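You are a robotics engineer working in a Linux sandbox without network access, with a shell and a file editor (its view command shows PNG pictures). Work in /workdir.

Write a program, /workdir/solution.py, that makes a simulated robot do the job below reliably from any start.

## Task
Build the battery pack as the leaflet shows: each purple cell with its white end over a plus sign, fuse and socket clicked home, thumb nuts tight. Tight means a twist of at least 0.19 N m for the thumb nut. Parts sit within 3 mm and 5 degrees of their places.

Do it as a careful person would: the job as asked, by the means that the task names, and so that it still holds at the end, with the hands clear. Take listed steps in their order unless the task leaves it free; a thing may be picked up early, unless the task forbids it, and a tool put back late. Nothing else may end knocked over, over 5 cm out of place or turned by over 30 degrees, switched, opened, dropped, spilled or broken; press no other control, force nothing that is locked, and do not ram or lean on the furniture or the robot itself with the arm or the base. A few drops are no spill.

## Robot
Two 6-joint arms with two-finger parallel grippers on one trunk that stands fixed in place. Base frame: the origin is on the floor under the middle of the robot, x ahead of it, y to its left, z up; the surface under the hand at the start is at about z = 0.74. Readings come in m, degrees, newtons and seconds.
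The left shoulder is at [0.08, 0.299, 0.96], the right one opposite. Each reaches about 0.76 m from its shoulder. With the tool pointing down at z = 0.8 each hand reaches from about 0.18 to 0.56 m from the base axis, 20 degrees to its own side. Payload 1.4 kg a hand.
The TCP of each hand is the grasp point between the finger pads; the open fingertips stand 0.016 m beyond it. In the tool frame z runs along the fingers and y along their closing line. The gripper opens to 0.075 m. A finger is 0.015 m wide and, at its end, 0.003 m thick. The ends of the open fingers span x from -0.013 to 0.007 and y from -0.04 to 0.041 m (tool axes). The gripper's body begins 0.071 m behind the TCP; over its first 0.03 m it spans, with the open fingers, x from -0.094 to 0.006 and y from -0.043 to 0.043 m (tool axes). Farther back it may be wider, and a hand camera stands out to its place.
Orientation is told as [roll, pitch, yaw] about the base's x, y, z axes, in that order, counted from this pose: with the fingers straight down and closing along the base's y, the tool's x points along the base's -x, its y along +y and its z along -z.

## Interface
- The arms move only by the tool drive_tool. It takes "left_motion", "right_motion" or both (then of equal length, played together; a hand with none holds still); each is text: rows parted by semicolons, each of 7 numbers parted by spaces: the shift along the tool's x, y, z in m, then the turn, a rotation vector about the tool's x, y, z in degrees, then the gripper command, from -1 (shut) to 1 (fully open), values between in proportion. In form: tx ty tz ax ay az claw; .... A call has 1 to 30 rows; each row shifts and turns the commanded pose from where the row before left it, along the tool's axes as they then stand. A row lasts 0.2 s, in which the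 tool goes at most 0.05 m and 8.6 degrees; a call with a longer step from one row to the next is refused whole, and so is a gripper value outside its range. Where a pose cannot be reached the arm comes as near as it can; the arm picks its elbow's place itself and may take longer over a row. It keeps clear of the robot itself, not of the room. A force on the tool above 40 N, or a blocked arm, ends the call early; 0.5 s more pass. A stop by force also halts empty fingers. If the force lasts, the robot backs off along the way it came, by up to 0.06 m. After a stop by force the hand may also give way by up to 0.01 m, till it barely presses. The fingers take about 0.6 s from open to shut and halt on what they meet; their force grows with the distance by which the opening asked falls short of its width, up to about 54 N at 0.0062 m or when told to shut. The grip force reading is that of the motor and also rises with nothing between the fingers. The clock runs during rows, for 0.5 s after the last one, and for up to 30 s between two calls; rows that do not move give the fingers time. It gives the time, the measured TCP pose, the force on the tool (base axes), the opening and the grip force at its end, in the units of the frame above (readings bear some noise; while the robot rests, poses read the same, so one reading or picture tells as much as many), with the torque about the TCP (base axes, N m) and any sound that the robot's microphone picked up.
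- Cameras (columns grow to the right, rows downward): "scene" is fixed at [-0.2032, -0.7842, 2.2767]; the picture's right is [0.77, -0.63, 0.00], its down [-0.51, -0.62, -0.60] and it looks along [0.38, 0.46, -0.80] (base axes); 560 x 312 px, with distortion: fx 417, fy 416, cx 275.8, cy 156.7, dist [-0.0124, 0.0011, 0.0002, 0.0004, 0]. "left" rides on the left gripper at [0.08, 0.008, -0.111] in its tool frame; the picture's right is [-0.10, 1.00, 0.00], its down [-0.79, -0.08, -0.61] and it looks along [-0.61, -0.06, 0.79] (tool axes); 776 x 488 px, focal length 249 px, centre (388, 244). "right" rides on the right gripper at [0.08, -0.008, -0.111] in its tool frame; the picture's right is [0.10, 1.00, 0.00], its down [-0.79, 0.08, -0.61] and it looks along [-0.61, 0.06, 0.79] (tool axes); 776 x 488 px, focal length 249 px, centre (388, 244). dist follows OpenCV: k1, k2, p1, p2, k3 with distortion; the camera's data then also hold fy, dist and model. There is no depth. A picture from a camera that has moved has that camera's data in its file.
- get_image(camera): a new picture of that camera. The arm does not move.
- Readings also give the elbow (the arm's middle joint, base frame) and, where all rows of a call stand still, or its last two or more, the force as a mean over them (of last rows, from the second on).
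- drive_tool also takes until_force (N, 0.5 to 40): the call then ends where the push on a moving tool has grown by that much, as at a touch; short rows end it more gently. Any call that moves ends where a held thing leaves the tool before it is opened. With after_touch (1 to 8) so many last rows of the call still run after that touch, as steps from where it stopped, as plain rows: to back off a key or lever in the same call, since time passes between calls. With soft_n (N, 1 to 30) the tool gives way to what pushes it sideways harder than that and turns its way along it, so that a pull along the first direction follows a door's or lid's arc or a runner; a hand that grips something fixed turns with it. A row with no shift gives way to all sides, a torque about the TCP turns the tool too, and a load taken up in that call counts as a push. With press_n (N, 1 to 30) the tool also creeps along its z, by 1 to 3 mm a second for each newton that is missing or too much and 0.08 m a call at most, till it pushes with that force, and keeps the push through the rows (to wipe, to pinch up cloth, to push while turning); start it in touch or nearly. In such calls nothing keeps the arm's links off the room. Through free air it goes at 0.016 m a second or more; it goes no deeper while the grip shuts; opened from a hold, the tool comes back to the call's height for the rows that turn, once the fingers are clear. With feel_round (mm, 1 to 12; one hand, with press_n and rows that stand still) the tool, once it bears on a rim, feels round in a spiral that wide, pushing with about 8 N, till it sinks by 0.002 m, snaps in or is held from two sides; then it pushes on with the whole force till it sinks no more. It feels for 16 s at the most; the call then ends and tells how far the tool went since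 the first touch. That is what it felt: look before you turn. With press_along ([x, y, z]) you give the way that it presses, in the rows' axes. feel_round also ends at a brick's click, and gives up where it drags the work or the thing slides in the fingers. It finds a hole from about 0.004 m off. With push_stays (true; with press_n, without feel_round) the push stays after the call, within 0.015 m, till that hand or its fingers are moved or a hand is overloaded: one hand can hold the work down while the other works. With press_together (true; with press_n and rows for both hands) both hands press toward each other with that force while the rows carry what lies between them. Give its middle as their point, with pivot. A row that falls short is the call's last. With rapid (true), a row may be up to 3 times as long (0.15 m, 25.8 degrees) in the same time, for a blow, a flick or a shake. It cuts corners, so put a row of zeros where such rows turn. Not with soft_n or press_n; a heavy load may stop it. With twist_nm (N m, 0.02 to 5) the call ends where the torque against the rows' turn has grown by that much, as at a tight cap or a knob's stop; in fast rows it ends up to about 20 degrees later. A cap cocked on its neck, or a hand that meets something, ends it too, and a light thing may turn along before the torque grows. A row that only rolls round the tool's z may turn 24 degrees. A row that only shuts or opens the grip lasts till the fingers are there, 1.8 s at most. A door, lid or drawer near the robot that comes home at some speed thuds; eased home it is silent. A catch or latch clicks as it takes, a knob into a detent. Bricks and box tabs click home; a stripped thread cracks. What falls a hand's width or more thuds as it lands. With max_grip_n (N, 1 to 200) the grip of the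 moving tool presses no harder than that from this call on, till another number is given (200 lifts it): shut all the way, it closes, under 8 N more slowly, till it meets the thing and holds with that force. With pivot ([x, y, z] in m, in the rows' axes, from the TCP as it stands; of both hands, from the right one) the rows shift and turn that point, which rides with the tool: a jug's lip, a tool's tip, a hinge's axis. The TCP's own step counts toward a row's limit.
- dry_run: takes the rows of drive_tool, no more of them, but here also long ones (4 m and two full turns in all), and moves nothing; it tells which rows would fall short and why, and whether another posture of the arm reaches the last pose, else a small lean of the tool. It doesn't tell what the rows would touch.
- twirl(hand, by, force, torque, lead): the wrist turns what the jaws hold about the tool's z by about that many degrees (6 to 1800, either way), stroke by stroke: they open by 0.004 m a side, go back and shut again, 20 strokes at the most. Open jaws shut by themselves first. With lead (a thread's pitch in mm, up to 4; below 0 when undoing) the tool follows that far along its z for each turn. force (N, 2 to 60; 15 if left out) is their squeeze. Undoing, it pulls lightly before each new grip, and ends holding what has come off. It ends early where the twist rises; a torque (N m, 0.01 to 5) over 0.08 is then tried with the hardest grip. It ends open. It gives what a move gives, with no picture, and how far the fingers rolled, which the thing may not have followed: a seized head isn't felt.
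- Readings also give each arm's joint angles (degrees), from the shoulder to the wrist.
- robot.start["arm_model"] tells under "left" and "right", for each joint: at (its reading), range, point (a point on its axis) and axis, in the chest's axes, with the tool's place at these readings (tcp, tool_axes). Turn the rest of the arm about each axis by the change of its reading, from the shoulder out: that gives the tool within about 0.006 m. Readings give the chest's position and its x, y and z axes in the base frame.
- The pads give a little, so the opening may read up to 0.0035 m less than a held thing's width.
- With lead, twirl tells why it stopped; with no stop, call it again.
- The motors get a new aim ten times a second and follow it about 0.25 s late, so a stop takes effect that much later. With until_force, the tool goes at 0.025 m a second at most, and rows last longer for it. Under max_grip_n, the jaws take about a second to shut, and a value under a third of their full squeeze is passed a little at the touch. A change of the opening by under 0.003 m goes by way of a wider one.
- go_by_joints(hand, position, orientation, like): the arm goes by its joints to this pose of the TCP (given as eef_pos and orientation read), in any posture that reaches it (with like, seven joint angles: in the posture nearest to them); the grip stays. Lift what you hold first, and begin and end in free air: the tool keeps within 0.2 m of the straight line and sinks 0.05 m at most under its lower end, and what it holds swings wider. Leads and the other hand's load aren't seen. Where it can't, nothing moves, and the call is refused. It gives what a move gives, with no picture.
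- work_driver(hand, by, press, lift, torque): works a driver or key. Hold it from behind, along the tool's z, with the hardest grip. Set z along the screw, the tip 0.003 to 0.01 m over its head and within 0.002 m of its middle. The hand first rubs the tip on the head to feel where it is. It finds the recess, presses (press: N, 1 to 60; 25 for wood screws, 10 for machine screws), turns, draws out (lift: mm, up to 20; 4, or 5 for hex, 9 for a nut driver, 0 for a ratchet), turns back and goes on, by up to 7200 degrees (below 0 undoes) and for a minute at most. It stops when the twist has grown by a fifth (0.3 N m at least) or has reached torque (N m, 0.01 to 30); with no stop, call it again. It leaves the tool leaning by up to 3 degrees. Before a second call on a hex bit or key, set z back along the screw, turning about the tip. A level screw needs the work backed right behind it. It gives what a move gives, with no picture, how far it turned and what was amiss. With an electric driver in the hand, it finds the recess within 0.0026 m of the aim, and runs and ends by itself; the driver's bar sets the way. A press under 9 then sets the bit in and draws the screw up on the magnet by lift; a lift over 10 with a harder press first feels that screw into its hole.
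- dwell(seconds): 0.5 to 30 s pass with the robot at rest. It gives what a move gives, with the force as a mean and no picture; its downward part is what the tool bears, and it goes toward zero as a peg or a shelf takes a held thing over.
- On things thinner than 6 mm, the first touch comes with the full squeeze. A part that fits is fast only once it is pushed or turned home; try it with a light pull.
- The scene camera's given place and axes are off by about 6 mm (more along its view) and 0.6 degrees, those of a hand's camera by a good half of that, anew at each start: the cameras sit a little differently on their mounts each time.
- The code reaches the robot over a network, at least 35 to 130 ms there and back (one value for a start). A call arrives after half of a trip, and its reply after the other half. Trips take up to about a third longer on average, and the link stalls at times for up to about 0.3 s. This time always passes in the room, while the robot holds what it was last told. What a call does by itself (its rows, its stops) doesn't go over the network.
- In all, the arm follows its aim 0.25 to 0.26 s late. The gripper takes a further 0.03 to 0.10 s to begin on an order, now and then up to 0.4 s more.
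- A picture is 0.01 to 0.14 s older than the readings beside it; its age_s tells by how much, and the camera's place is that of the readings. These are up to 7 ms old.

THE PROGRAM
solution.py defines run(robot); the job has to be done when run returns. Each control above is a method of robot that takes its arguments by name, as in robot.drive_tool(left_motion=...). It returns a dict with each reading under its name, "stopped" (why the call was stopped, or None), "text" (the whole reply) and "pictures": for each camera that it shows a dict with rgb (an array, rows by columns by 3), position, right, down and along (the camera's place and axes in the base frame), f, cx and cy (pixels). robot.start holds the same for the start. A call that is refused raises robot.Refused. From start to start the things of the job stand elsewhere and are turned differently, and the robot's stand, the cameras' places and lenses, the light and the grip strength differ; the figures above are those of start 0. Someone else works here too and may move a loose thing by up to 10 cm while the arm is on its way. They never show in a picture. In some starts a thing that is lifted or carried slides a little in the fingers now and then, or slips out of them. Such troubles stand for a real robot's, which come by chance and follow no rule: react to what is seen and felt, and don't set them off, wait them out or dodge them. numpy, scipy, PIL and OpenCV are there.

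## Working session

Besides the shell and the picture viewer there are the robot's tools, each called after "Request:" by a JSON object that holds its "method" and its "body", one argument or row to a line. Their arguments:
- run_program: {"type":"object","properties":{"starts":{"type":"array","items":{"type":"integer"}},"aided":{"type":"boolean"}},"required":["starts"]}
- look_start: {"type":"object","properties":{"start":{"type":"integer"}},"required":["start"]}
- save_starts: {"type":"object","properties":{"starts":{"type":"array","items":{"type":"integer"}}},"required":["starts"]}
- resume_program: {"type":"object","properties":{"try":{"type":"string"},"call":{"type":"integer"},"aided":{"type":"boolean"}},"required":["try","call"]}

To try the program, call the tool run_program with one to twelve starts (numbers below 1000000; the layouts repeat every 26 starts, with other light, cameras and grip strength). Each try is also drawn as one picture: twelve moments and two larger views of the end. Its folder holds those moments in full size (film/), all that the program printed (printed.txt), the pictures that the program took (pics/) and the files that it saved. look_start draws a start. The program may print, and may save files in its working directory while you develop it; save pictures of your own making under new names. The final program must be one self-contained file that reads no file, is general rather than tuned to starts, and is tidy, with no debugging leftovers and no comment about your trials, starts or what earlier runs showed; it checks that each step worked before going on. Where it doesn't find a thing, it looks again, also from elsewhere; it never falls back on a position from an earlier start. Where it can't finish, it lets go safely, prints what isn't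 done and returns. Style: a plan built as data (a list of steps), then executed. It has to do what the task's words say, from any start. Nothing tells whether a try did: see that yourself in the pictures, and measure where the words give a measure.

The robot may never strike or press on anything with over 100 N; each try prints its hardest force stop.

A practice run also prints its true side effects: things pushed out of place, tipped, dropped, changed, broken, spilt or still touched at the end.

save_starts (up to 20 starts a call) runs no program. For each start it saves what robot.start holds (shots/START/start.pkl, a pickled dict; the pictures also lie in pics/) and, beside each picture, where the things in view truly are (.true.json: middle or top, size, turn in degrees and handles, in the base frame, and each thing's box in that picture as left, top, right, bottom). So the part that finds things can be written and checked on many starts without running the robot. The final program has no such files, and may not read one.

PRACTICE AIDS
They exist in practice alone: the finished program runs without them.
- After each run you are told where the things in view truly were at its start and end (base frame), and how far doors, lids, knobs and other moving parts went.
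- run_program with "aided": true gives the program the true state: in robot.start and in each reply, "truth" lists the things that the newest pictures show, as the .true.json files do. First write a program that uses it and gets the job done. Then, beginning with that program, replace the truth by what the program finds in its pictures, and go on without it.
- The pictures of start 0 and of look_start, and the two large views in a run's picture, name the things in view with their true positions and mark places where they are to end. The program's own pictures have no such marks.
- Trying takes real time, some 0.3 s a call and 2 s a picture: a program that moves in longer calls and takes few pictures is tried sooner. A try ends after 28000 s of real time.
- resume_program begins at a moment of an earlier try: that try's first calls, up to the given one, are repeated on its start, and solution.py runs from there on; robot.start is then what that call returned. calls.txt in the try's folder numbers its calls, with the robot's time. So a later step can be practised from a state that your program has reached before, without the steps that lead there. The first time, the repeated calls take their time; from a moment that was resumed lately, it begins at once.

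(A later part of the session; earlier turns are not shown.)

```bash
cd /workdir/dev; cat src/h_find.py
```

```text
from g_scene import *  # dev

# ---------------------------------------------------------------- finding things


def quality(fit):
    return np.sqrt(fit.share * fit.agreement) * min(1.0, fit.count / 40)


def best_views(views, place, count):
    """Views that show a place from near by, and from different sides."""
    views = [view for view in views if view.tints_at(place) != UNSEEN]
    ways = np.array([view.camera[:3, 3] - place for view in views]).reshape(-1, 3)
    cost = np.log(np.linalg.norm(ways, axis=1)) + 1.5 * np.maximum(0.75 - unit(ways)[:, 2], 0)
    chosen = []
    while len(chosen) < min(count, len(views)):
        chosen.append(cost.argmin())
        cost += 0.5 * np.exp(-np.sum((unit(ways) - unit(ways[chosen[-1]])) ** 2, 1) / 0.2)
        cost[chosen[-1]] = np.inf
    return [views[i] for i in chosen]


def tipped_by(kind, at, rest):
    """The turn, as a rotation vector, that would bring the thing to lie in that way."""
    ups = (at @ kind.twins)[:, :3, :3] @ rest[2, :3]
    up = ups[ups[:, 2].argmax()]
    return unit(np.cross(up, Z) + 1e-9 * X) * np.arccos(np.clip(up[2], -1, 1))


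def lies_level(thing, within=0.05):
    return min(np.linalg.norm(tipped_by(thing.kind, thing.pose, rest)) for rest in thing.kind.all_rests) < within


def squared_up(kind, at):
    """The pose with a round thing's free turn taken out, and made level if it nearly is."""
    if kind.spin is not None:
        options = at @ turn(kind.spin, np.arange(0, 360, 0.5))
        at = options[(20 * options[:, 2, 2] + options[:, 0, 0] + 20 * options[:, 2, 0] * (kind is NUT)).argmax()]
    tip = min((tipped_by(kind, at, rest) for rest in kind.all_rests), key=np.linalg.norm)
    return nudged(at, np.r_[0, 0, 0, tip]) if np.linalg.norm(tip) * kind.size.max() < 2.2 else at


def locate(scene, thing, views, mm=8.0, degrees=8.0, doubt=True, rise=4.0, lean=None):
    """The best fit of a thing near its pose. In doubt, it may also be tipped, or turned so that it looks alike.

    The fit's score also asks that the thing rests on something, and favours its usual way of lying.
    A nut's outline is much the same either way up, so its score also asks for the bore in the right place."""
    kind = thing.kind
    others = scene.behind(thing, thing.place, 40 + kind.size.max() / 2)
    lean = lean or (degrees if kind.holds else 0.3)
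    prior = stiffness(np.array([mm, mm, rise if kind.holds else 1.5]), np.array([lean, lean, degrees]))

    def attempt(at):
        fit = Fit(views, kind.shape, at, prior, others, (4.5, 3, 1.5), 160 if len(views) > 2 else 300, 1.6 * mm)
        skin = apply(fit.pose, kind.skin[:, :3])
        gap = min([skin[:, 2].min()] + [other.distance(skin).min() for other in scene.things if other is not thing])
        fit.score = quality(fit) / (1 + (max(gap - 3, -2.5 - gap, 0) / 7) ** 2)
        fit.score *= 1 if np.linalg.norm(tipped_by(kind, fit.pose, kind.rests[0])) < 1 else 0.9
        fit.score *= 0.75 if scene.is_tall(fit.pose[:3, 3]) and kind.tint in (BLACK, DARK) else 1
        return fit

    def merit(fit):
        marked = kind.holds and kind is not FUSE
        return fit.score + 7 * np.mean([view.marking(kind.shape, at, others) for view, at in zip(views, fit.own)] if marked else 0)

    def likeliest(fit):
        return max([fit] + [attempt(fit.pose @ other) for other in kind.likenesses[1:]], key=merit)

    best = attempt(thing.pose)
    if doubt and best.score < 0.6 and kind.size.max() > 100 and not lies_level(thing):
        rolled = thing.pose @ turn(Y, np.array([-36, -16, 16, 36] + [144, 180, 216] * (kind in PLATES)))
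        best = max([best, *map(attempt, rolled)], key=lambda fit: fit.score)
    if doubt and best.score > 0.15:
        if best.score < 0.7 and kind in (SOCKET, FUSE):
            turned = [shift(*thing.place) @ turn(Z, yaw) @ shift(*-thing.place) @ thing.pose for yaw in range(30, 180, 30)]
            best = max([best, *map(attempt, turned)], key=lambda fit: fit.score)
        if best.score < 0.7 and kind.holds and kind.size.max() > 100:
            best = max([best, *(attempt(best.pose @ shift(y=along)) for along in (-18, 18))], key=lambda fit: fit.score)
        best = likeliest(best)
        if 0.3 < best.score < (0.72 if kind is NUT else 0.6) and kind.size.max() < 100:
            tipped = max((attempt(nudged(best.pose, np.r_[0, 0, 2, 0.3 * axis])) for axis in (X, -X, Y, -Y)), key=merit)
            best = likeliest(tipped) if merit(tipped) > merit(best) else best
        if kind is NUT:
            best.score = merit(best)
    best.pose = squared_up(kind, best.pose)
    return best


def clash(thing, others):
    """Whether one of the others, of the same colour, is where the thing would be."""
    kind = thing.kind
    core = apply(thing.pose, np.outer((0, -0.3, 0.3), kind.size * (kind.size == kind.size.max())) + 2 * Z)
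    core[:, 2] = np.maximum(core[:, 2], 3)
    return any(other.kind.tint == kind.tint and bool(other.kind.holds) == bool(kind.holds)
               and other.distance(core).min() < 0.5 for other in others)


def guesses(scene, overhead, kind, count):
    """Things of a kind that lie level on the bench, as the overhead maps suggest them; the likeliest first."""
    small, rated = kind.size.max() < 100, []
    for k, rest in enumerate(kind.rests):
        for match, at in overhead.search(kind.pattern(rest), np.arange(0, 360, 8 if small else 3), count + (15 if small else 80), 16):
            if match > 0.3 and scene.on_bench(at[:3, 3]):
                mistakable = kind.tint in (BLACK, DARK) and any(
                    thing.kind in (MAT, TRAY, CASE) and thing.distance(at[None, :3, 3] + 3 * Z)[0] < 6 for thing in scene.things)
                rated.append((match - 0.25 * (k > 0) - 0.3 * mistakable - 0.3 * scene.is_tall(at[:3, 3]),
                              shift(z=scene.ground(at[:3, 3])) @ at @ rest))
    return [Thing(kind, at) for _, at in sorted(rated, key=lambda entry: -entry[0])]


class Leftovers:
    """What a view shows beyond the known things: for each paint, how much each spot of the picture speaks for it.

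    Wide fields of one tint say little, as they are larger than any part. There is a lenient and a strict vote."""

    STEP = 3

    def __init__(self, view, things):
        tints, square = view.tints[1::self.STEP, 1::self.STEP], np.ones((3, 3), np.uint8)
        pixels = self.STEP * np.indices(tints.shape)[::-1].reshape(2, -1).T + 1
        depth, _, paint, _ = view.trace([(thing.kind.shape, thing.pose) for thing in things], view.rays(pixels))
        expected = cv2.dilate(LIKELY_TINTS[paint].reshape(*tints.shape, -1).astype(np.uint8), square)
        new = np.where(np.take_along_axis(expected, tints[..., None], 2)[..., 0], 0.15, 1.0) * LIKELY_TINTS[:, tints]
        new *= 1 - np.array([cv2.blur(layer, (27, 27)) for layer in new]) ** 2
        strict = np.where(LIKELY_TINTS[:, tints], new, np.where(PAINT_TINTS[:, tints], -0.2, -0.6)) * (tints != UNSEEN)
        lenient = 0.4 * strict + 0.6 * np.array([cv2.dilate(layer, square) for layer in strict])
        votes = np.array([np.maximum(lenient, 0.2 * lenient), strict], np.float32)
        self.view, self.votes = view, np.pad(votes, ((0, 0), (0, 0), (1, 1), (1, 1)))
        self.depth = np.pad(depth.reshape(tints.shape), 1)

    def vote(self, local, paints, strict):
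        """The votes for points of these paints, given in the camera's frame. Hidden ones get none."""
        cells = (self.view.pixels(local) + 0.5) / self.STEP + 1
        column, row = np.moveaxis(cells.clip(0, np.array(self.depth.shape[::-1]) - 1).astype(int), -1, 0)
        return self.votes[int(strict), paints, row, column] * (local[..., 2] < self.depth[row, column] + 6)

    def rate(self, kind, poses, strict):
        """How much of what is left over a thing would account for, in each of the poses."""
        middles, normals, paints = kind.patches
        seen = (inv(self.view.camera) @ poses).astype(np.float32)
        eyes = -(seen[:, None, :3, 3] @ seen[:, :3, :3])
        weights = np.maximum((unit(eyes - middles) * normals).sum(2), 0) * np.where(USUAL_TINTS[paints] == GREY, 0.3, 1)
        return (weights * self.vote(middles @ seen[:, :3, :3].transpose(0, 2, 1) + seen[:, None, :3, 3], paints, strict)).mean(1)


def best_apart(scores, places, count, each):
    """The numbers of the best scores, with at most `each` from one square of the bench."""
    order, taken = [], collections.Counter()
    for i in np.argsort(-scores):
        square = tuple(places[i, :2] // 50)
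        taken[square] += 1
        order += [i] * (taken[square] <= each)
        if len(order) == count:
            break
    return order


def hunt(scene, views, kind, low, high):
    """Things of a kind in an area, however they lie, that would account for what the views show beyond the known things.

    Poses drawn at random where the thing's colour is left over are bettered by ever smaller jolts, and by half turns.
    They score best where many views agree, and where they rest on something."""
    def support(places):
        return (((places[:, None] > lows - 10) & (places[:, None] < highs + 10))[..., :2].all(2) * highs[:, 2]).max(1)

    def rated(poses, strict):
        lowest = (poses[:, 2, :3] @ corners[:3]).min(1) + poses[:, 2, 3]
        afloat = np.maximum(-2 - lowest, lowest - support(poses[:, :3, 3]) - 4).clip(0)
        rates = np.array([sight.rate(kind, poses, strict) for sight in sights])
        return (rates / np.sqrt(np.abs(rates) + 0.02)).sum(0) - afloat / 50

    def jolted(poses, mm, degrees):
        angles = np.radians(degrees) * np.minimum(1, 60 / (kind.size.sum() - kind.size))
        flips = np.pi * np.eye(25, 3)[random.integers(25, size=len(poses))]
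        turns = Rotation.from_rotvec(random.normal(0, angles, flips.shape)) * Rotation.from_rotvec(flips)
        poses = poses.copy()
        poses[:, :3, :3] = poses[:, :3, :3] @ turns.as_matrix()
        poses[:, :3, 3] += random.normal(0, mm, flips.shape)
        return poses

    random, sights = np.random.default_rng(len(views)), [Leftovers(view, scene.things) for view in views]
    corners = np.c_[grid(*kind.shape.bounds.T), np.ones(8)].T
    lows, highs = np.array([thing.bounds() for thing in scene.things], np.float32).transpose(1, 0, 2)
    spots = np.mgrid[low[0]:high[0]:5, low[1]:high[1]:5, 3:70:5].reshape(3, -1).T.astype(np.float32)
    spots = spots[scene.on_bench(spots) & ~scene.is_tall(spots)]
    spots = spots[spots[:, 2] < support(spots) + 28]
    if not (len(spots) and views):
        return
    votes = sum(sight.vote(apply(inv(sight.view.camera), spots), paint_numbers(kind.shape)[0], False) for sight in sights)
    poses = turn(Z, random.uniform(0, 360, 9000)) @ random.choice(kind.all_rests, 9000)
    poses[:, :3, 3] = spots[random.choice(best_apart(votes, spots, 300, 25), len(poses))]
    poses = jolted(poses, 3, 20)
    poses = poses[best_apart(rated(poses, False), poses[:, :3, 3], 48, 12)]
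    for size in np.geomspace(1, 0.08, 36):
        tries = np.r_[poses, jolted(np.tile(poses, (40, 1, 1)), 8 * size, 25 * size)]
        scores = rated(tries, size < 0.35).reshape(-1, len(poses))
        poses = tries.reshape(*scores.shape, 4, 4)[scores.argmax(0), np.arange(len(poses))]
        poses = poses[best_apart(scores.max(0), poses[:, :3, 3], max(int(0.97 * len(poses)), 20), 8)]
    note("   hunt", np.sort(scores.max(0))[::-1][:5].round(2).tolist())  # dev
    while len(poses):
        yield Thing(kind, poses[0])
        ends = poses[:, None] @ kind.twins @ corners
        poses = poses[np.abs(ends - poses[0] @ corners).max((2, 3)).min(1) > 10 + 10 * (kind.spin is not None)]


def plain_score(kind):
    """The score from which a thing is plainly there."""
    return 0.7 if kind.size.max() < 100 else 0.55


def rate(scene, views, things, count, most):
    """Fits at most so many guessed things to the views, till `count` of them are plainly there. Gives the fitted ones."""
    scored, plain = [], []
    for thing in things:
        best = best_views(views, thing.place, 5)
        if best and not clash(thing, scene.things + plain):
            fit = locate(scene, thing, best)
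            thing.pose, thing.score = fit.pose, fit.score
            scored.append(thing)
            note("  ", thing.kind.name, fit.share, fit.agreement, fit.score, fit.count, fit.pose[:3, 3].round())  # dev
            if fit.score > plain_score(thing.kind) and not clash(thing, plain):
                plain.append(thing)
            if len(plain) == count or len(scored) == most:
                break
    return scored


def find(scene, overhead, wanted):
    """Adds to the scene what it lacks and the overhead maps show; `wanted` tells how many there are of each kind."""
    def lacking(kind):
        return wanted[kind] - sum(thing.kind is kind for thing in scene.things)

    scored = [thing for kind in filter(lacking, wanted) for thing in rate(
        scene, overhead.views, guesses(scene, overhead, kind, wanted[kind]), lacking(kind), 2 * lacking(kind) + 5)]
    for thing in sorted(scored, key=lambda thing: -thing.score):
        if thing.score > 0.38 and lacking(thing.kind) and not clash(thing, scene.things):
            thing.sure = thing.score > 0.75 and thing.kind not in (FUSE, SOCKET, BOARD)
            scene.things.append(thing)
```

```bash
cd /workdir/dev; cat src/k_handle.py | head -330
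```

```text
from j_plan import *  # dev

# ---------------------------------------------------------------- taking and leaving things

# Where a thing is in the tool's frame, when it is looked at from near by or from high up.
CLOSE_SPOTS = ((60, 0, 10), (50, 0, 50), (30, 0, 100), (0, 0, 170))
HIGH_SPOTS = ((40, 0, 140), (20, 0, 200), (-20, 0, 280))
FAINT_SCORE, FAIR_SCORE = 0.4, 0.5
# The share of its contrast that the housing keeps when it is seen through the lid.
VEIL = 0.3
RUN_UP = 16.0
DRAG = 40.0
GUARD_N = 22.0
PINCH_N = 14.0
HARD_PUSH_N = 35.0
DEPTH_DOUBT = 4.0
PECKS = 22
PITCH = 1.0
STROKE_GAP, STROKE_STEP = 44.0, 5
TURNING_N = 26.0
# The reading at which a nut counts as tight: 0.19 N m, the joints' friction, and a margin.
TIGHT_NM = 0.36


class Load:
    """A thing in a hand.

    grasp: the tool's pose in the thing's frame. held_up: the tool's height when the thing last stuck on top of a seat.
    aside: how far off the aim has to be, by what the thing has met."""

    def __init__(self, arm, thing, grasp, width):
        self.arm, self.thing, self.grasp, self.taken, self.width = arm, thing, grasp, grasp, width
        self.held_up, self.aside, self.clicks = None, np.zeros(3), arm.clicks
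        self.known = stiffness(np.array([2, 2, 1.3]), 1, arm.tool[:3, :3].T) + stiffness(np.array([50, 0.4, 50]), 50)

    @property
    def pose(self):
        return self.arm.tool @ inv(self.grasp)

    @property
    def corners(self):
        """The corners of the thing's bounding box, in the tool's frame."""
        return apply(inv(self.grasp), grid(*self.thing.kind.body.bounds.T))

    @property
    def points(self):
        skin = apply(inv(self.grasp), self.thing.kind.skin[:, :3])
        return np.vstack([np.c_[skin, np.zeros(len(skin))], hand_points(self.width)])

    @property
    def grasps(self):
        return Grasps(self.grasp[None], np.array([self.width]), np.zeros(1))

    @property
    def clicked(self):
        return self.arm.clicks > self.clicks

    @property
    def held(self):
        return max(self.width - 6, 0.8) < self.arm.gap < self.width + 1.8

    def check(self):
        if not self.held:
            raise Trouble("the %s is not in the fingers" % self.thing.kind.name)

    def measure(self, view, others):
        """Updates the grasp from a picture. The thing can slide and turn only between the pads.

        One picture tells little of depth and of that turn, so it needs a much better fit to be believed in these."""
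        tool, shape = view.camera @ inv(self.arm.mount), self.thing.kind.shape
        tip, axes = shift(z=TIP - 4), np.kron(np.eye(2), tool[:3, :3])

        def about_tip(information, at):
            return moved_to(axes @ information @ axes.T, (tool @ tip)[:3, 3], at[:3, 3])

        def attempt(degrees, doubt, slide):
            at = tool @ tip @ turn(Y, degrees) @ inv(tip) @ inv(self.grasp)
            pads = stiffness(np.array([4, 0.4, 4]), np.array([0.7, doubt, 0.7]))
            fit = Fit([view], shape, at, about_tip(pads, at), others, (6, 3.5, 2, 1.5), 400, slide, shaded=True)
            fit.score, change = quality(fit), difference(inv(tool) @ fit.pose, inv(self.grasp))
            fit.merit = fit.score - 0.1 * (doubt > 2) - 0.2 * abs(change[4]) - 0.005 * np.linalg.norm(change[:3])
            return fit

        fits = [attempt(0, 1, 0), attempt(0, 1, 9), attempt(0, 8, 0)]
        if max(fit.score for fit in fits) < 0.75 * self.arm.sharpness:
            fits += [attempt(degrees, 8, 12) for degrees in (-12, 12, -28, 28)]
        best = max(fits, key=lambda fit: fit.merit)
        before = self.grasp  # dev
        if best.score > 0.35:
            known = self.known if best in fits[:2] else stiffness(np.array([3, 0.4, 3]), np.array([0.7, 25, 0.7]))
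            at, sight = tool @ inv(self.taken), np.r_[unit(best.pose[:3, 3] - view.camera[:3, 3]), 0, 0, 0]
            seen = np.linalg.inv(np.linalg.inv(best.information + stiffness(30, 30)) + DEPTH_DOUBT ** 2 * np.outer(sight, sight))
            self.grasp = inv(nudged(at, np.linalg.solve(seen + about_tip(known, at), seen @ difference(best.pose, at)))) @ tool
            self.taken = self.taken if best in fits[:2] else self.grasp
        log("    held", np.round([f.score for f in fits], 2).tolist(), fits.index(best), best.count, *[difference(p, inv(before)) * [1, 1, 1, 57, 57, 57] for p in (inv(tool) @ best.pose, inv(self.grasp))], "gap", self.arm.gap)  # dev
        return best


class Searcher(Lookout):
    """Looks closely at things, and for those that aren't where they were."""

    def __init__(self, robot):
        super().__init__(robot)
        self.load, self.placed, self.searches = None, {}, 0

    def sight_housing(self, arm):
        """A picture, placed by what it shows of the housing. Notes the arm's error as it now stands.

        Through the lid, the parts that are in the housing show better than the housing itself."""
        def fit_from(offset, shape, others, doubt, reaches):
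            guess = shift(*offset) @ arm.error @ self.housing.pose
            prior = moved_to(stiffness(*doubt), arm.tool[:3, 3], guess[:3, 3])
            return Fit([view], shape, guess, prior, others + held, reaches, 700 if shape is HOUSING else 900)

        view, thing = arm.look(), self.load and self.load.thing
        held, fits = [(thing.kind.shape, self.load.pose)] if thing else [], []
        if thing and thing.kind is LID:
            view.contrast = VEIL
            inside = [solid.moved(inv(self.housing.pose) @ part.pose) for part in self.placed for solid in part.kind.shape.solids]
            fits.append(fit_from((0, 0), Shape(HOUSING.solids + inside), [], (2.5, 0.5), (5, 3, 2, 1.5)))
        else:
            others = [(shape, arm.error @ at) for shape, at in self.scene.around(self.housing.place, 180, [self.housing, thing])]
            for offset in ((0, 0), (4, 0), (-4, 0), (0, 5), (0, -5)):
                fits.append(fit_from(offset, HOUSING, others, (3, 0.6), (7, 4, 2.5, 1.5)))
                if fits[-1].share > 0.6 * arm.sharpness:
                    break
        fit = max(fits, key=lambda fit: fit.share)
        if fit.support > 60 and fit.share > 0.4 * arm.sharpness:
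            arm.error = fit.pose @ inv(self.housing.pose)
        log("    housing", fit.share, fit.count, len(fits), "err", difference(arm.error @ arm.tool, arm.tool) * [1, 1, 1, 57, 57, 57])  # dev
        view.fit = fit; fit.pose = inv(arm.error) @ fit.pose  # dev
        view.camera, view.contrast = inv(arm.error) @ view.camera, 1.0
        return view

    def views_of(self, place, count, spots):
        """Pictures of a place from different sides, by the arm that is best placed."""
        offers = []
        for arm in self.arms:
            joints, cameras = self.scene.viewpoints(arm, place, spots)
            if len(joints):
                ways = cameras[:, :3, 3] - place
                costs = np.log(np.linalg.norm(ways, axis=1)) + 2.5 * np.maximum(0.72 - unit(ways)[:, 2], 0)
                offers.append((np.sort(costs)[:25].mean() - 0.02 * np.log(len(costs)) - 0.05 * (arm is self.working),
                               arm, joints, unit(ways), costs))
        if not offers:
            return []
        _, arm, joints, ways, costs = min(offers, key=lambda offer: offer[0])
        views = []
        for _ in range(2 * count):
            i = (costs + np.abs(joints - arm.joints).max(1) / 500).argmin()
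            costs = costs + 0.8 * np.exp(-np.sum((ways - ways[i]) ** 2, 1) / 0.35)
            with contextlib.suppress(Blocked):
                self.go(arm, joints[i])
                arm.error = np.eye(4)
                views.append(self.sight_housing(arm) if self.over_housing(place) else arm.look())
            if len(views) == count:
                break
        return views

    def over_housing(self, place):
        return self.housing.distance([[*place[:2], JIG_LIFT]])[0] < 0

    def match(self, thing, views, area, hints=()):
        """Takes for the thing's pose the one that fits the views best: a hint, or one anywhere in the area.

        If none fits and there is no hint, takes the one that would account for most of what is left over."""
        def options():
            yield from (Thing(thing.kind, at) for at in hints)
            level = guesses(scene, Overhead(views, *area), thing.kind, 1)
            yield from level[:2]
            leads.extend(itertools.islice(hunt(scene, views, thing.kind, *area), 5))
            yield from leads + level[2:]

        scene, leads = copy.copy(self.scene), []
        scene.things = [other for other in scene.things if other is not thing]
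        fits = [other for other in rate(scene, views, options(), 1, 10) if not clash(other, scene.things)] if views else []
        best = max(fits, key=lambda other: other.score, default=Thing(thing.kind, thing.pose))
        log("  match", thing.kind.name, thing.score, "->", np.round([f.score for f in fits], 2).tolist(), difference(best.pose, thing.pose) * [1, 1, 1, 57, 57, 57])  # dev
        [show("match %.2f" % best.score, v, best.place, 20 + 0.5 * thing.kind.size.max(), [(Edges(v, thing.kind.shape, best.pose, scene.around(best.place, 100), 300), best.pose)]) for v in best_views(views, best.place, 3)]  # dev
        if best.score > FAINT_SCORE:
            thing.pose = best.pose
        elif leads and not hints:
            thing.pose = leads[0].pose
        thing.score = best.score
        return best.score

    def close_views(self, thing):
        return self.views_of(thing.place, 3, np.add(CLOSE_SPOTS, np.multiply((-35, 0, 50), thing.kind.size.max() > 100)))

    def look_closely(self, thing, views=None):
        """Looks at a thing's place from near by. Gives how well the thing is seen there."""
        reach = 35 + thing.kind.size.max() / 2
        return self.match(thing, views or self.close_views(thing), (thing.place - reach, thing.place + reach), [thing.pose])

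    def search(self, thing):
        """Looks for a thing round its last place, then over the whole bench; each time also closely, where it seems to be."""
        if thing in self.scene.things:
            self.match(thing, self.views_of(thing.place * [1, 1, 0], 5, HIGH_SPOTS), (thing.place - 220, thing.place + 220))
            if self.look_closely(thing) > FAIR_SCORE:
                return
            self.scene.things.remove(thing)
        self.searches += 1
        views = [view for arm in sorted(self.arms, key=lambda arm: arm is not self.working) for view in self.sweep(
            arm, NEAR_ROWS + FAR_ROWS, 70 * np.sin(2 * self.searches))]
        enough = FAINT_SCORE if self.match(thing, views, self.area) > FAINT_SCORE else FAIR_SCORE
        self.scene.things.append(thing)
        if self.look_closely(thing) < enough:
            self.scene.things.remove(thing)
            raise Trouble("the %s is not to be found" % thing.kind.name)

    def make_sure(self, thing):
        """Finds out just how a thing lies, wherever it is."""
        before, score = thing.pose, thing.score > FAINT_SCORE and self.look_closely(thing)
        if score < (FAINT_SCORE if max(spread(before, thing.pose, thing.kind.body.corners)) < 7 else FAIR_SCORE):
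            self.search(thing)
        thing.sure = True


class Handler(Searcher):
    """Takes things, leaves them, presses and screws them."""

    def hover(self, arm, tool, opening=None):
        """Comes down to a tool pose from wherever the arm is: with its load, or with its fingers that wide."""
        above = self.scene.raised(arm, arm.model.clip(arm.joints_for(tool)), tool[2, 3] + RUN_UP)
        if self.load:
            self.go(arm, above, 0, self.load.points, [self.load.thing])
        else:
            self.go(arm, above, opening)
        arm.error = np.eye(4)
        if not arm.glide(tool):
            raise Trouble("the hand met something: %s" % arm.stopped)
        arm.learn_lag(0.8)

    @staticmethod
    def settle(arm, tool, points, within, up=Z):
        """Comes to a tool pose exactly. The joints stick, so each try comes down anew and mends the last one's miss."""
        for _ in range(2):
            if not (arm.glide(shift(*RUN_UP * up) @ tool, 12) and arm.glide(tool, until_force=GUARD_N)):
                raise Trouble("the hand met something: %s" % arm.stopped)
            arm.learn_lag(0.7)
            sideways, height = spread(arm.tool, tool, points)
            log("    settle", sideways, height)  # dev
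            if sideways < within and height < 2.5 * within:
                break

    @staticmethod
    def back_off(arm, height=HOVER):
        arm.glide(shift(*height * away(arm.meant)) @ arm.meant)

    # ------------------------------------------------------------ taking

    def take(self, move):
        arm, thing, kind = move.arm, move.thing, move.thing.kind
        tool = thing.pose @ move.turned @ move.grasp
        thing.tried.append(tool)
        tips = grid((-5, 5), (-move.opening / 2, move.opening / 2), TIP)
        self.hover(arm, shift(*HOVER * away(tool)) @ tool, move.opening)
        view, thing.sure = arm.look(), False
        fit = locate(self.scene, thing, [view], 4, 4, False, 1.0, 0.4)
        change = difference(fit.pose, thing.pose)
        log("    hover", fit.score, fit.share, fit.count, change * [1, 1, 1, 57, 57, 57])  # dev
        show("hover %.2f" % fit.score, view, tool[:3, 3] + 12 * tool[:3, 2], 15 + 0.4 * kind.size.max(), [(fit.edges[0], fit.own[0])])  # dev
        faint = fit.score < FAINT_SCORE and fit.share < 0.55 * arm.sharpness * 0.7 ** min(thing.failures, 2)
        if faint or np.linalg.norm(change[:3]) > 10:
            thing.score = fit.score
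            raise Trouble("the %s is not where it was" % kind.name)
        tool = same_way_round(kind, fit.pose, thing.pose) @ move.turned @ move.grasp
        self.settle(arm, shift(*14 * away(tool)) @ tool, tips, 0.25 * (move.opening - move.width) / 2, away(tool))
        arm.glide(tool, until_force=GUARD_N)
        log("    down", difference(arm.tool, tool) * [1, 1, 1, 57, 57, 57], arm.force)  # dev
        if arm.tool[2, 3] - tool[2, 3] > 4:
            self.back_off(arm)
            raise Trouble("the fingers don't get round the %s" % kind.name)
        miss = (inv(tool) @ arm.tool)[:3, 3]
        if move.askew and kind in PLATES:
            arm.grip(0, max_grip_n=PINCH_N)
            log("    pinch", arm.gap)  # dev
            arm.glide(shift(z=14) @ tool, 5, until_force=GUARD_N)
            log("    pinch", arm.gap, arm.force)  # dev
        arm.grip(0, max_grip_n=200)
        log("    gap", arm.gap, "of", move.width)  # dev
        if not move.askew and arm.gap > move.width + 0.8:
            arm.grip(move.opening)
            arm.glide(shift(z=2.5) @ arm.meant)
            miss = (inv(tool) @ arm.tool)[:3, 3] / 2
            arm.grip(0)
            log("    again gap", arm.gap, "of", move.width, miss)  # dev
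        self.load = Load(arm, thing, shift(*move.grasp[:3, [0, 2]] @ miss[[0, 2]]) @ move.grasp, move.width)
        if not (move.askew or self.load.held):
            self.let_go(move.opening)
            raise Trouble("the fingers did not get hold of the %s" % kind.name)
        self.back_off(arm)
        self.load.check()

    # ------------------------------------------------------------ leaving

    def choose_release(self, station, costs=0.0):
        """The best of a station's poses to let the load go in, counting further costs; and how far to open there."""
        station.costs[0, :, 0] += costs
        station.check_best(0, 0)
        if station.least[0, 0] == np.inf:
            raise Trouble("the %s can't be set down as it is held" % self.load.thing.kind.name)
        p = station.costs[0, :, 0].argmin()
        return station.poses[p], station.checked[p, 0]

    def let_go(self, opening, aside=None):
        """Opens the fingers, moves them aside if told to, and lifts them."""
        load, self.load = self.load, None
        load.thing.pose = inv(load.arm.error) @ load.pose
        load.arm.grip(opening)
        if aside is not None:
            load.arm.glide(shift(*aside) @ load.arm.meant, 3, until_force=GUARD_N)
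        self.back_off(load.arm)

    def touch_down(self):
        """Lowers the load, if it is still held, till it meets what is under it."""
        load, arm = self.load, self.load.arm
        if arm.gap > 0.8:
            arm.glide(shift(z=-apply(arm.tool, load.points[:, :3])[:, 2].min()) @ arm.tool, 6, until_force=8)

    def put_away(self, planned=None):
        """Leaves the load at a spare place: the planned one if it can; at the worst where it was."""
        def choose():
            station = Station(self.scene, [arm], load.grasps, poses, costs, LEAVING_MARGINS, [load.thing], leeway=0.7)
            return self.choose_release(station)[0]

        load, arm, kind = self.load, self.load.arm, self.load.thing.kind
        poses, costs = spare_places(self.scene, load.thing, load.pose, (load.pose if planned is None else planned)[:3, 3])
        was_easy = lies_level(load.thing) and not self.over_housing(load.thing.place)
        poses = np.r_[poses, load.thing.pose @ kind.twins]
```

```bash
cd /workdir/dev; cat src/k_handle.py | tail -n +331
```

```text
        costs = np.r_[costs, np.full(len(kind.twins), 8 if was_easy else 25)]
        if planned is not None:
            poses, costs = np.r_[poses, [planned]], np.r_[costs, -6 - 12 * self.over_housing(planned[:3, 3])]
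        at = choose()
        for _ in range(2):
            self.hover(arm, shift(z=HOVER) @ at @ load.grasp)
            load.check()
            view = arm.look()
            fit = load.measure(view, self.scene.behind(load.thing, at[:3, 3], 100))
            show("spare %.2f" % fit.score, view, load.pose[:3, 3], 20 + 0.5 * kind.size.max(), [(fit.edges[0], fit.pose)])  # dev
            if max(spread(load.pose, shift(z=HOVER) @ at, kind.body.corners)) < 10:
                break
            at = choose()
        arm.glide(shift(z=-0.5) @ at @ load.grasp, 6, until_force=GUARD_N)
        self.let_go(min(load.width + 9, FULL_GAP))
        load.thing.pose = squared_up(kind, at)
        load.thing.sure = lies_level(load.thing)

    def measure_load(self, seat):
        """Looks at the load and the housing together. Gives the load's pose in the scene."""
        load, arm = self.load, self.load.arm
        load.check()
        view = self.sight_housing(arm)
        fit = load.measure(view, self.scene.behind(load.thing, seat.place, 60 + seat.kind.size.max() / 2))
        show("load %.2f h%.2f" % (fit.score, view.fit.share), view, apply(inv(arm.error) @ arm.tool, (0, 0, 20)), 35 + 0.25 * seat.kind.size.max(), [(fit.edges[0], fit.pose), (view.fit.edges[0], view.fit.pose)])  # dev
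        HOOKS["meas"](self, seat, fit, view)  # dev
        return inv(arm.error) @ load.pose

    def choose_way(self, seat, release):
        """The way in that suits the hand best, and has failed least."""
        load, costs = self.load, []
        for way in seat.ways:
            tools = seat.stops(release, way)[:-1] @ load.grasp
            room = self.scene.clearance(tools, hand_points(load.width), [load.thing]).min()
            costs.append(effort(self.scene, load.arm, tools).max() / 2 + 2 * max(1 - room, 0))
        costs[-1] = min(costs[-1], 10)
        log("    ways", np.round(costs, 1).tolist(), len(seat.failed))  # dev
        return seat.ways[np.argmin(np.add(costs, [seat.handicap(way) for way in seat.ways]))]

    def line_up(self, seat):
        """Brings the load to the start of a way in. Gives the way, the pose to let go in, and how far to open there."""
        def target():
            roomy = Target(self.scene, [arm], load.grasps, seat, [load.thing], 0.7)
            return roomy if best_grasp(roomy)[0] < np.inf else Target(self.scene, [arm], load.grasps, seat, [load.thing], 2.5)

        load, arm = self.load, self.load.arm
        release, opening = self.choose_release(target())
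        way = self.choose_way(seat, release)
        within = 2.4 if len(way) > 2 else 1.0 + seat.kind.size.max() / 300
        self.hover(arm, seat.stops(release, way)[0] @ load.grasp)
        for attempt in range(4):
            now = self.measure_load(seat)
            apart = np.linalg.norm(difference(seat.options()[0], release) * [1, 1, 0, 30, 30, 30], axis=1)
            release, opening = self.choose_release(target(), np.minimum(apart, 1) + apart / 10)
            first = seat.stops(release, way)[0]
            miss = spread(now, first, seat.kind.body.corners)
            log("  line-up", miss[0], miss[1], "release", difference(release, seat.home(release)) * [1, 1, 1, 57, 57, 57], opening)  # dev
            if miss[0] < within * (1 + attempt / 3) and miss[1] < 4 or attempt == 3 and max(miss) < 8:
                return way, release, opening
            if miss[0] > 15:
                self.hover(arm, first @ load.grasp)
            else:
                self.settle(arm, arm.error @ first @ load.grasp, load.corners, within)
        raise Trouble("the %s can't be lined up" % seat.name)

    def wiggle(self, reach, degrees, depth=4.0):
        """Bears down lightly on what the load has met, and moves it round in widening loops."""
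        load, arm = self.load, self.load.arm
        tool, middle = arm.meant, load.pose[:3, 3]
        tool[2, 3] = arm.tool[2, 3] - depth
        k = np.arange(56)
        size = np.minimum(1, np.minimum((k + 4) / 40, (55 - k) / 6))
        tools = [shift(*middle + reach * s * np.array([np.cos(a), np.sin(a), 0])) @ turn(Z, degrees * s * np.sin(0.43 * a))
                 @ shift(*-middle) @ tool for s, a in zip(size, k * np.pi / 4)]
        arm.glide(tool)
        arm.play(arm.model.clip(arm.joints_for(np.array(tools))))
        log("    wiggle", arm.tool[2, 3] - tool[2, 3] - depth, arm.force)  # dev

    def lower(self, at, step=11.0, give=4.0):
        """Lowers the load toward a pose in steps, but stops once it is held up. Gives by how much the hand stays above."""
        arm = self.load.arm
        tool = arm.error @ at @ self.load.grasp
        drop = arm.meant[2, 3] - tool[2, 3]
        for rest in np.linspace(drop, 0, int(max(drop, 0) / step) + 2)[1:]:
            free = arm.glide(shift(z=rest) @ tool, 5, until_force=GUARD_N)
            log("    down", rest, difference(arm.tool, shift(z=rest) @ tool) * [1, 1, 1, 57, 57, 57], arm.force)  # dev
            if not free or arm.tool[2, 3] > tool[2, 3] + rest + give:
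                break
        self.load.check()
        return arm.tool[2, 3] - tool[2, 3]

    @staticmethod
    def is_in(seat, release, now):
        """Whether a part in a pose is past all that could hold it up, or as low as it should be let go."""
        corners = seat.kind.body.corners
        rise, drop = ((apply(at, corners) - apply(seat.home(at), corners))[:, 2] for at in (now, release))
        log("  inserted", rise.max(), drop.max(), difference(now, release) * [1, 1, 1, 57, 57, 57])  # dev
        aside = spread(now, same_way_round(seat.kind, release, now), corners)[0]
        return (rise < np.maximum(seat.throat, drop.clip(0) + seat.jam - 1) + seat.lenience).all() and aside < 5 + seat.kind.size.max() / 70

    def work_in(self, seat, stops, release):
        """Takes the lined-up load down its way, and wiggles it where it is held up. Tells whether it got in."""
        reaches = list(seat.wiggles)
        for left, stop in zip(range(len(stops))[::-1], stops):
            while (self.lower(stop) > (6.5 if left else seat.jam) + seat.lenience
                   or not (left or self.is_in(seat, release, self.measure_load(seat)))):
                if not reaches:
                    return False
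                reach = reaches.pop(0)
                self.wiggle(reach, min(reach * 90 / seat.kind.size.max(), 4))
        return True

    def peck(self, seat, at):
        """Taps the load down at spots ever farther round a pose, till it sinks below where it was held up before."""
        load, arm = self.load, self.load.arm
        tool, last = arm.error @ at @ load.grasp, arm.meant
        tool[2, 3] = last[2, 3] = load.held_up
        for k in range(PECKS):
            spot = shift(*seat.axes @ (np.cos(2.4 * k), np.sin(2.4 * k) / (3 if seat.slim else 1), 0) * 0.8 * np.sqrt(k)) @ tool
            tools = [shift(z=z) @ last for z in (1, 4)] + [shift(z=z) @ spot for z in (4, 4, 2, -0.5, -3, -5)]
            free, last = arm.play(arm.model.clip(arm.joints_for(np.array(tools)))), spot
            log("    peck", k, difference(arm.tool, tool)[:3], arm.force)  # dev
            if not free or arm.tool[2, 3] < load.held_up - 2:
                break
        load.check()

    def feel_in(self, seat, stops, release):
        """Lets the lined-up load find its way in by touch, and pushes it home. Tells whether it got in.

        A part that snaps is caught by springs well before it clicks; from there on a pull would lift the housing.
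        If it sinks all the way with no click, it has slid off beside a slim holder, and the aim has to shift."""
        load, arm = self.load, self.load.arm
        if load.held_up is None:
            self.lower(stops[-1], 4.0, 2.2)
        else:
            self.peck(seat, stops[-1])
        load.held_up = arm.tool[2, 3]
        arm.bear_down(seat.push, feel_round=min(4 + 2 * len(seat.failed), 4 if seat.slim else 9))
        log("    felt", int(load.clicked), arm.force)  # dev
        now = self.measure_load(seat)
        for force in (MOST_PRESS_N, HARD_PUSH_N) if seat.snaps else ():
            if load.clicked or not self.is_in(seat, release, now) or now[2, 3] < seat.place[2] + 1.5:
                break
            arm.bear_down(force)
            log("    pushed", int(load.clicked), arm.force)  # dev
            now = self.measure_load(seat)
        if seat.snaps and load.clicked:
            return True
        if seat.slim and now[2, 3] < seat.place[2] + 3:
            across = seat.axes[:, 1]
            load.held_up, load.aside = None, load.aside - 2.5 * across * np.sign(across @ (now - stops[-1])[:3, 3])
            log("  beside", difference(now, stops[-1])[:3], load.aside)  # dev
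            return False
        return self.is_in(seat, release, now)

    def insert(self, seat):
        """Brings the load into its seat and lets it go.

        The camera tells least along its line of sight, so a way straight down that has failed is tried to either side on that."""
        arm = self.load.arm
        for _ in range(4 if seat.push else 3):
            way, release, opening = self.line_up(seat)
            stops = seat.stops(release, way)
            if way is seat.ways[-1]:
                sight = unit(((arm.tool @ arm.mount)[:3, 3] - self.load.pose[:3, 3]) * [1, 1, 0])
                stops = shift(*self.load.aside if seat.slim else sight * (0, 0, 2.5, -2.5)[seat.failed.count(way) % 4]) @ stops
                self.settle(arm, arm.error @ stops[0] @ self.load.grasp, self.load.corners, 0.7 + seat.kind.size.max() / 300)
            if (self.feel_in if seat.push else self.work_in)(seat, stops[1:], release):
                shove = -seat.righting * release[:3, 2] @ seat.axes[:, 0]
                return self.let_go(opening, seat.axes @ (shove, 0, 0.35 * shove) if shove > 1 else None)
            seat.failed.append(way)
            self.back_off(arm, seat.entry)
        raise Trouble("the %s does not go in" % seat.name)

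    # ------------------------------------------------------------ pressing and screwing

    def lay_fingers_on(self, thing, spot, doubt=0.0):
        """Lays the shut fingertips on a thing's top above a spot in it, or `doubt` higher. Gives the arm, and its pose on the top."""
        eye, tips = inv(thing.pose) @ shift(*spot + 100 * Z), fingertip_grasps()
        top = shift(*spot + Z * (100 - min(thing.kind.body.cast(eye[:3, 3], -eye[None, :3, 2])[0][0], 100)))
        cost, a, g = best_grasp(Station(self.scene, self.arms, tips, [top], [0], (0.1,), [thing], leeway=1.0))
        if cost == np.inf:
            raise Trouble("no finger gets at the %s" % thing.kind.name)
        arm, tool = self.arms[a], top @ tips.tools[g]
        log("  touch", arm.side, cost, arm.joints_for(tool).round())  # dev
        self.hover(arm, shift(z=doubt + 20) @ tool, 0)
        if self.over_housing(spot) and not doubt:
            self.sight_housing(arm)
            self.settle(arm, shift(z=8) @ arm.error @ tool, [TIP * Z], 1.0)
        arm.glide(shift(z=doubt) @ arm.error @ tool, 4, until_force=GUARD_N)
        return arm, arm.error @ tool

    def press(self, thing, force):
        """Presses a part down: in its middle, or toward its higher end."""
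        size = thing.kind.size
        spots = apply(thing.pose, np.outer((0, -0.27, 0.27), size * (size > 50) * (size == size.max())))
        arm, tool = self.lay_fingers_on(thing, spots[(spots[:, 2] + (1, 0, 0)).argmax()])
        arm.bear_down(force)
        log("  pressed", difference(arm.tool, tool)[:3], arm.force)  # dev
        self.back_off(arm)

    def press_end(self, lid, spot):
        """Presses an end of the lid down, and rubs it to and fro if it stays high. Tells whether the fingers feel it down."""
        arm, tool = self.lay_fingers_on(lid, apply(lid.pose, spot), 16)
        angles = np.linspace(0, 2 * np.pi, 30)
        loop = np.c_[np.sin(angles), 0.4 * np.sin(3 * angles), 0 * angles] @ lid.pose[:3, :3].T
        for force, reach in ((8, 0), (12, 7), (12, 11)):
            arm.bear_down(force, reach * loop[:30 if reach else 10])
            log("  end", reach, difference(arm.tool, tool)[:3], arm.force)  # dev
            rise = arm.tool[2, 3] - tool[2, 3]
            if rise < 2.5:
                break
        self.back_off(arm)
        return -8 < rise < 2.5

    def draw_in(self, thing):
        """Drags a thing that can't be taken to where there is room, best toward the robot, under the fingertips."""
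        inward = unit(min((arm.model.foot - thing.place for arm in self.arms), key=np.linalg.norm) * [1, 1, 0])
        slides = turn(Z, np.arange(-150, 181, 30))[:, :3, :3] @ inward * DRAG
        rooms = self.scene.clearance([shift(*slide + 4 * Z) @ thing.pose for slide in slides], thing.kind.skin, [thing], 2)
        slide = slides[(rooms + slides @ inward / DRAG).argmax()]
        arm, tool = self.lay_fingers_on(thing, thing.place + 2 * unit(slide))
        arm.bear_down(3, np.outer(np.linspace(-0.4, 1, 30).clip(0), slide))
        log("  dragged", rooms, difference(arm.tool, tool)[:3], arm.force)  # dev
        self.back_off(arm)
        thing.pose, thing.sure = shift(*slide / 2) @ thing.pose, False

    def best_stroke(self, nut):
        """The arm and the tool poses for the longest easy clockwise stroke round a nut."""
        offers = []
        for arm, forward in itertools.product(self.arms, range(0, 56, 5)):
            yaws = heading(nut.place - arm.model.foot) + np.arange(120, -121, -STROKE_STEP)
            tools = np.array([tool_pose(nut.place + 2.6 * Z, yaw, forward) @ shift(z=3.5 - TIP) for yaw in yaws])
            joints = arm.joints_for(tools)
            easy = (arm.model.slack(joints) > 6) & (arm.model.slack(arm.joints_for(shift(z=LIFT) @ tools)) > 0)
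            easy[easy] = self.scene.clearance(shift(z=-4) @ tools[easy], hand_points(STROKE_GAP), [nut]) > 2
            for good, run in itertools.groupby(range(len(yaws)), easy.__getitem__):
                run = list(run)
                if good and len(run) > 6:
                    strain = np.maximum(35 - joints[run, 2].min(), 0)
                    offers.append((STROKE_STEP * len(run) - 0.5 * forward - 2 * strain, arm, tools[run]))
        if not offers:
            raise Trouble("no hand can turn the nut")
        return max(offers, key=lambda offer: offer[0])[1:]

    @staticmethod
    def twist(arm, place):
        """The torque with which a nut at that place resists the hand."""
        return arm.moment[2] + np.cross(arm.tool[:3, 3] - place, arm.force)[2] / 1000

    def screw_down(self, nut, thread):
        """Runs a nut down stroke by stroke. Once it stops, it is drawn tight in small steps; gives the torque."""
        arm, tools = self.best_stroke(nut)
        self.hover(arm, shift(z=HOVER) @ tools[0], STROKE_GAP)
        fit = locate(self.scene, nut, [self.sight_housing(arm)], 1.5, 2, False, 1.0, 0.4)
        place = apply(arm.error, fit.pose[:3, 3] if fit.score > FAIR_SCORE else nut.place)
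        log("  stroke", arm.side, len(tools), np.degrees(np.arccos(-tools[0, 2, 2])), fit.score, fit.pose[:3, 3] - nut.place)  # dev
        tools, turned, tightenings, torque = shift(*place - nut.place) @ tools, 0.0, 0, 0.0
        self.settle(arm, shift(z=12) @ tools[0], [TIP * Z], 1.5)
        arm.glide(tools[0], until_force=GUARD_N)
        while turned < 360 * (thread / PITCH + 4) and tightenings < 4:
            stroke = shift(z=-min(turned / 360 * PITCH, thread)) @ tools
            joints = arm.joints_for(stroke)
            arm.grip(0, max_grip_n=TURNING_N + 8 * max(tightenings - 1, 0))
            if not 21 < arm.gap < 28:
                break
            if tightenings:
                torque = 0.0
                for step in joints[1:9]:
                    arm.follow(step, 15)
                    torque = max(torque, self.twist(arm, place))
                    log("    twist", self.twist(arm, place))  # dev
                    if torque > TIGHT_NM:
                        break
            else:
                arm.follow(joints, 40, twist_nm=0.15)
            snug = arm.stopped or self.twist(arm, place) > 0.2 or torque > 0.2
            reached = np.linalg.norm(joints - arm.joints, axis=1).argmin()
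            turned, tightenings = turned + STROKE_STEP * reached, tightenings + 1 if snug else 0
            log("    turned", turned, arm.gap, self.twist(arm, place), difference(arm.tool, stroke[reached])[:3], arm.force)  # dev
            arm.grip(STROKE_GAP)
            if torque > TIGHT_NM:
                break
            if arm.astray:
                arm.get_bearings()
            arm.follow(joints[reached::-1], 40)
            arm.learn_lag(0.7)
            if np.linalg.norm(arm.tool[:3, 3] - stroke[0, :3, 3]) > 3:
                arm.follow(joints[0])
        arm.grip(STROKE_GAP, max_grip_n=200)
        self.back_off(arm)
        nut.pose = shift(z=-min(turned / 360 * PITCH, thread)) @ nut.pose
        return torque
```

```bash
cd /workdir/dev; cat lg.sh; grep -n "TROUBLE\|STUCK\|STEP\|come out" ../runs/039_start25/log.txt | cut -c1-170 | head -70
```

```text
#!/bin/bash
# lg.sh RUN [from] [to] [level]: compact log; level 0 = steps, 1 = + two-space lines, 2 = all
f=$(ls -d /workdir/runs/$1*| head -1)/log.txt
awk -v a=${2:-0} -v b=${3:-99999} -v l=${4:-1} '{n=$1+0; if ($1 !~ /^[0-9]+$/) {print; next} if (n<a||n>b) next; s=substr($0,length($1)+2); if (l<2 && s ~ /^    / && s !~ /TEXT/) next; if (l<1 && s ~ /^  /) next; print}' $f | sed -E 's/array//g; s/ +/ /g; s/\. / /g; s/\.\]/]/g; s/\[ /[/g; s/-0 /0 /g; s/TEXT (stopped[^|]*)\| \[.stopped[^]]*\]/\1/; s/; the commanded pose[^|]*//; s/stopped in row ([0-9]+) \((.)[a-z]* hand\)/stop r\1\2/; s/the force on the tool changed by as much as was asked/touch/' | cut -c1-${W:-190}
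108:216 TROUBLE the cell is not where it was
505:708 TROUBLE the socket does not sit in its place
514:717 TROUBLE the right arm was stopped on its way: stopped in row 15 (right hand): the held thing left the tool; the commanded pose is now the measured one
528:745 TROUBLE the right arm was stopped on its way: stopped in row 15 (right hand): the held thing left the tool; the commanded pose is now the measured one
681:951 TROUBLE the socket does not go in
868:1374 TROUBLE the red plate does not go in
967:1527 TROUBLE the fingers don't get round the socket
1220:2072 TROUBLE the cell is not to be found
1262:2211 TROUBLE the cell is not to be found
1397:2411 TROUBLE the blue plate does not sit in its place
1472:2497 TROUBLE no hand can leave the cell in its place
1473:2497 TROUBLE no hand can leave the cell in its place
1474:2497 TROUBLE no hand can leave the cell in its place
1475:2497 TROUBLE no hand can leave the cell in its place
1476:2497 TROUBLE no hand can leave the cell in its place
1477:2497 TROUBLE no hand can leave the cell in its place
1478:2497 TROUBLE no hand can leave the cell in its place
1479:2497 TROUBLE no hand can leave the cell in its place
1480:2497 STUCK the cell 8 could not be put in
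```

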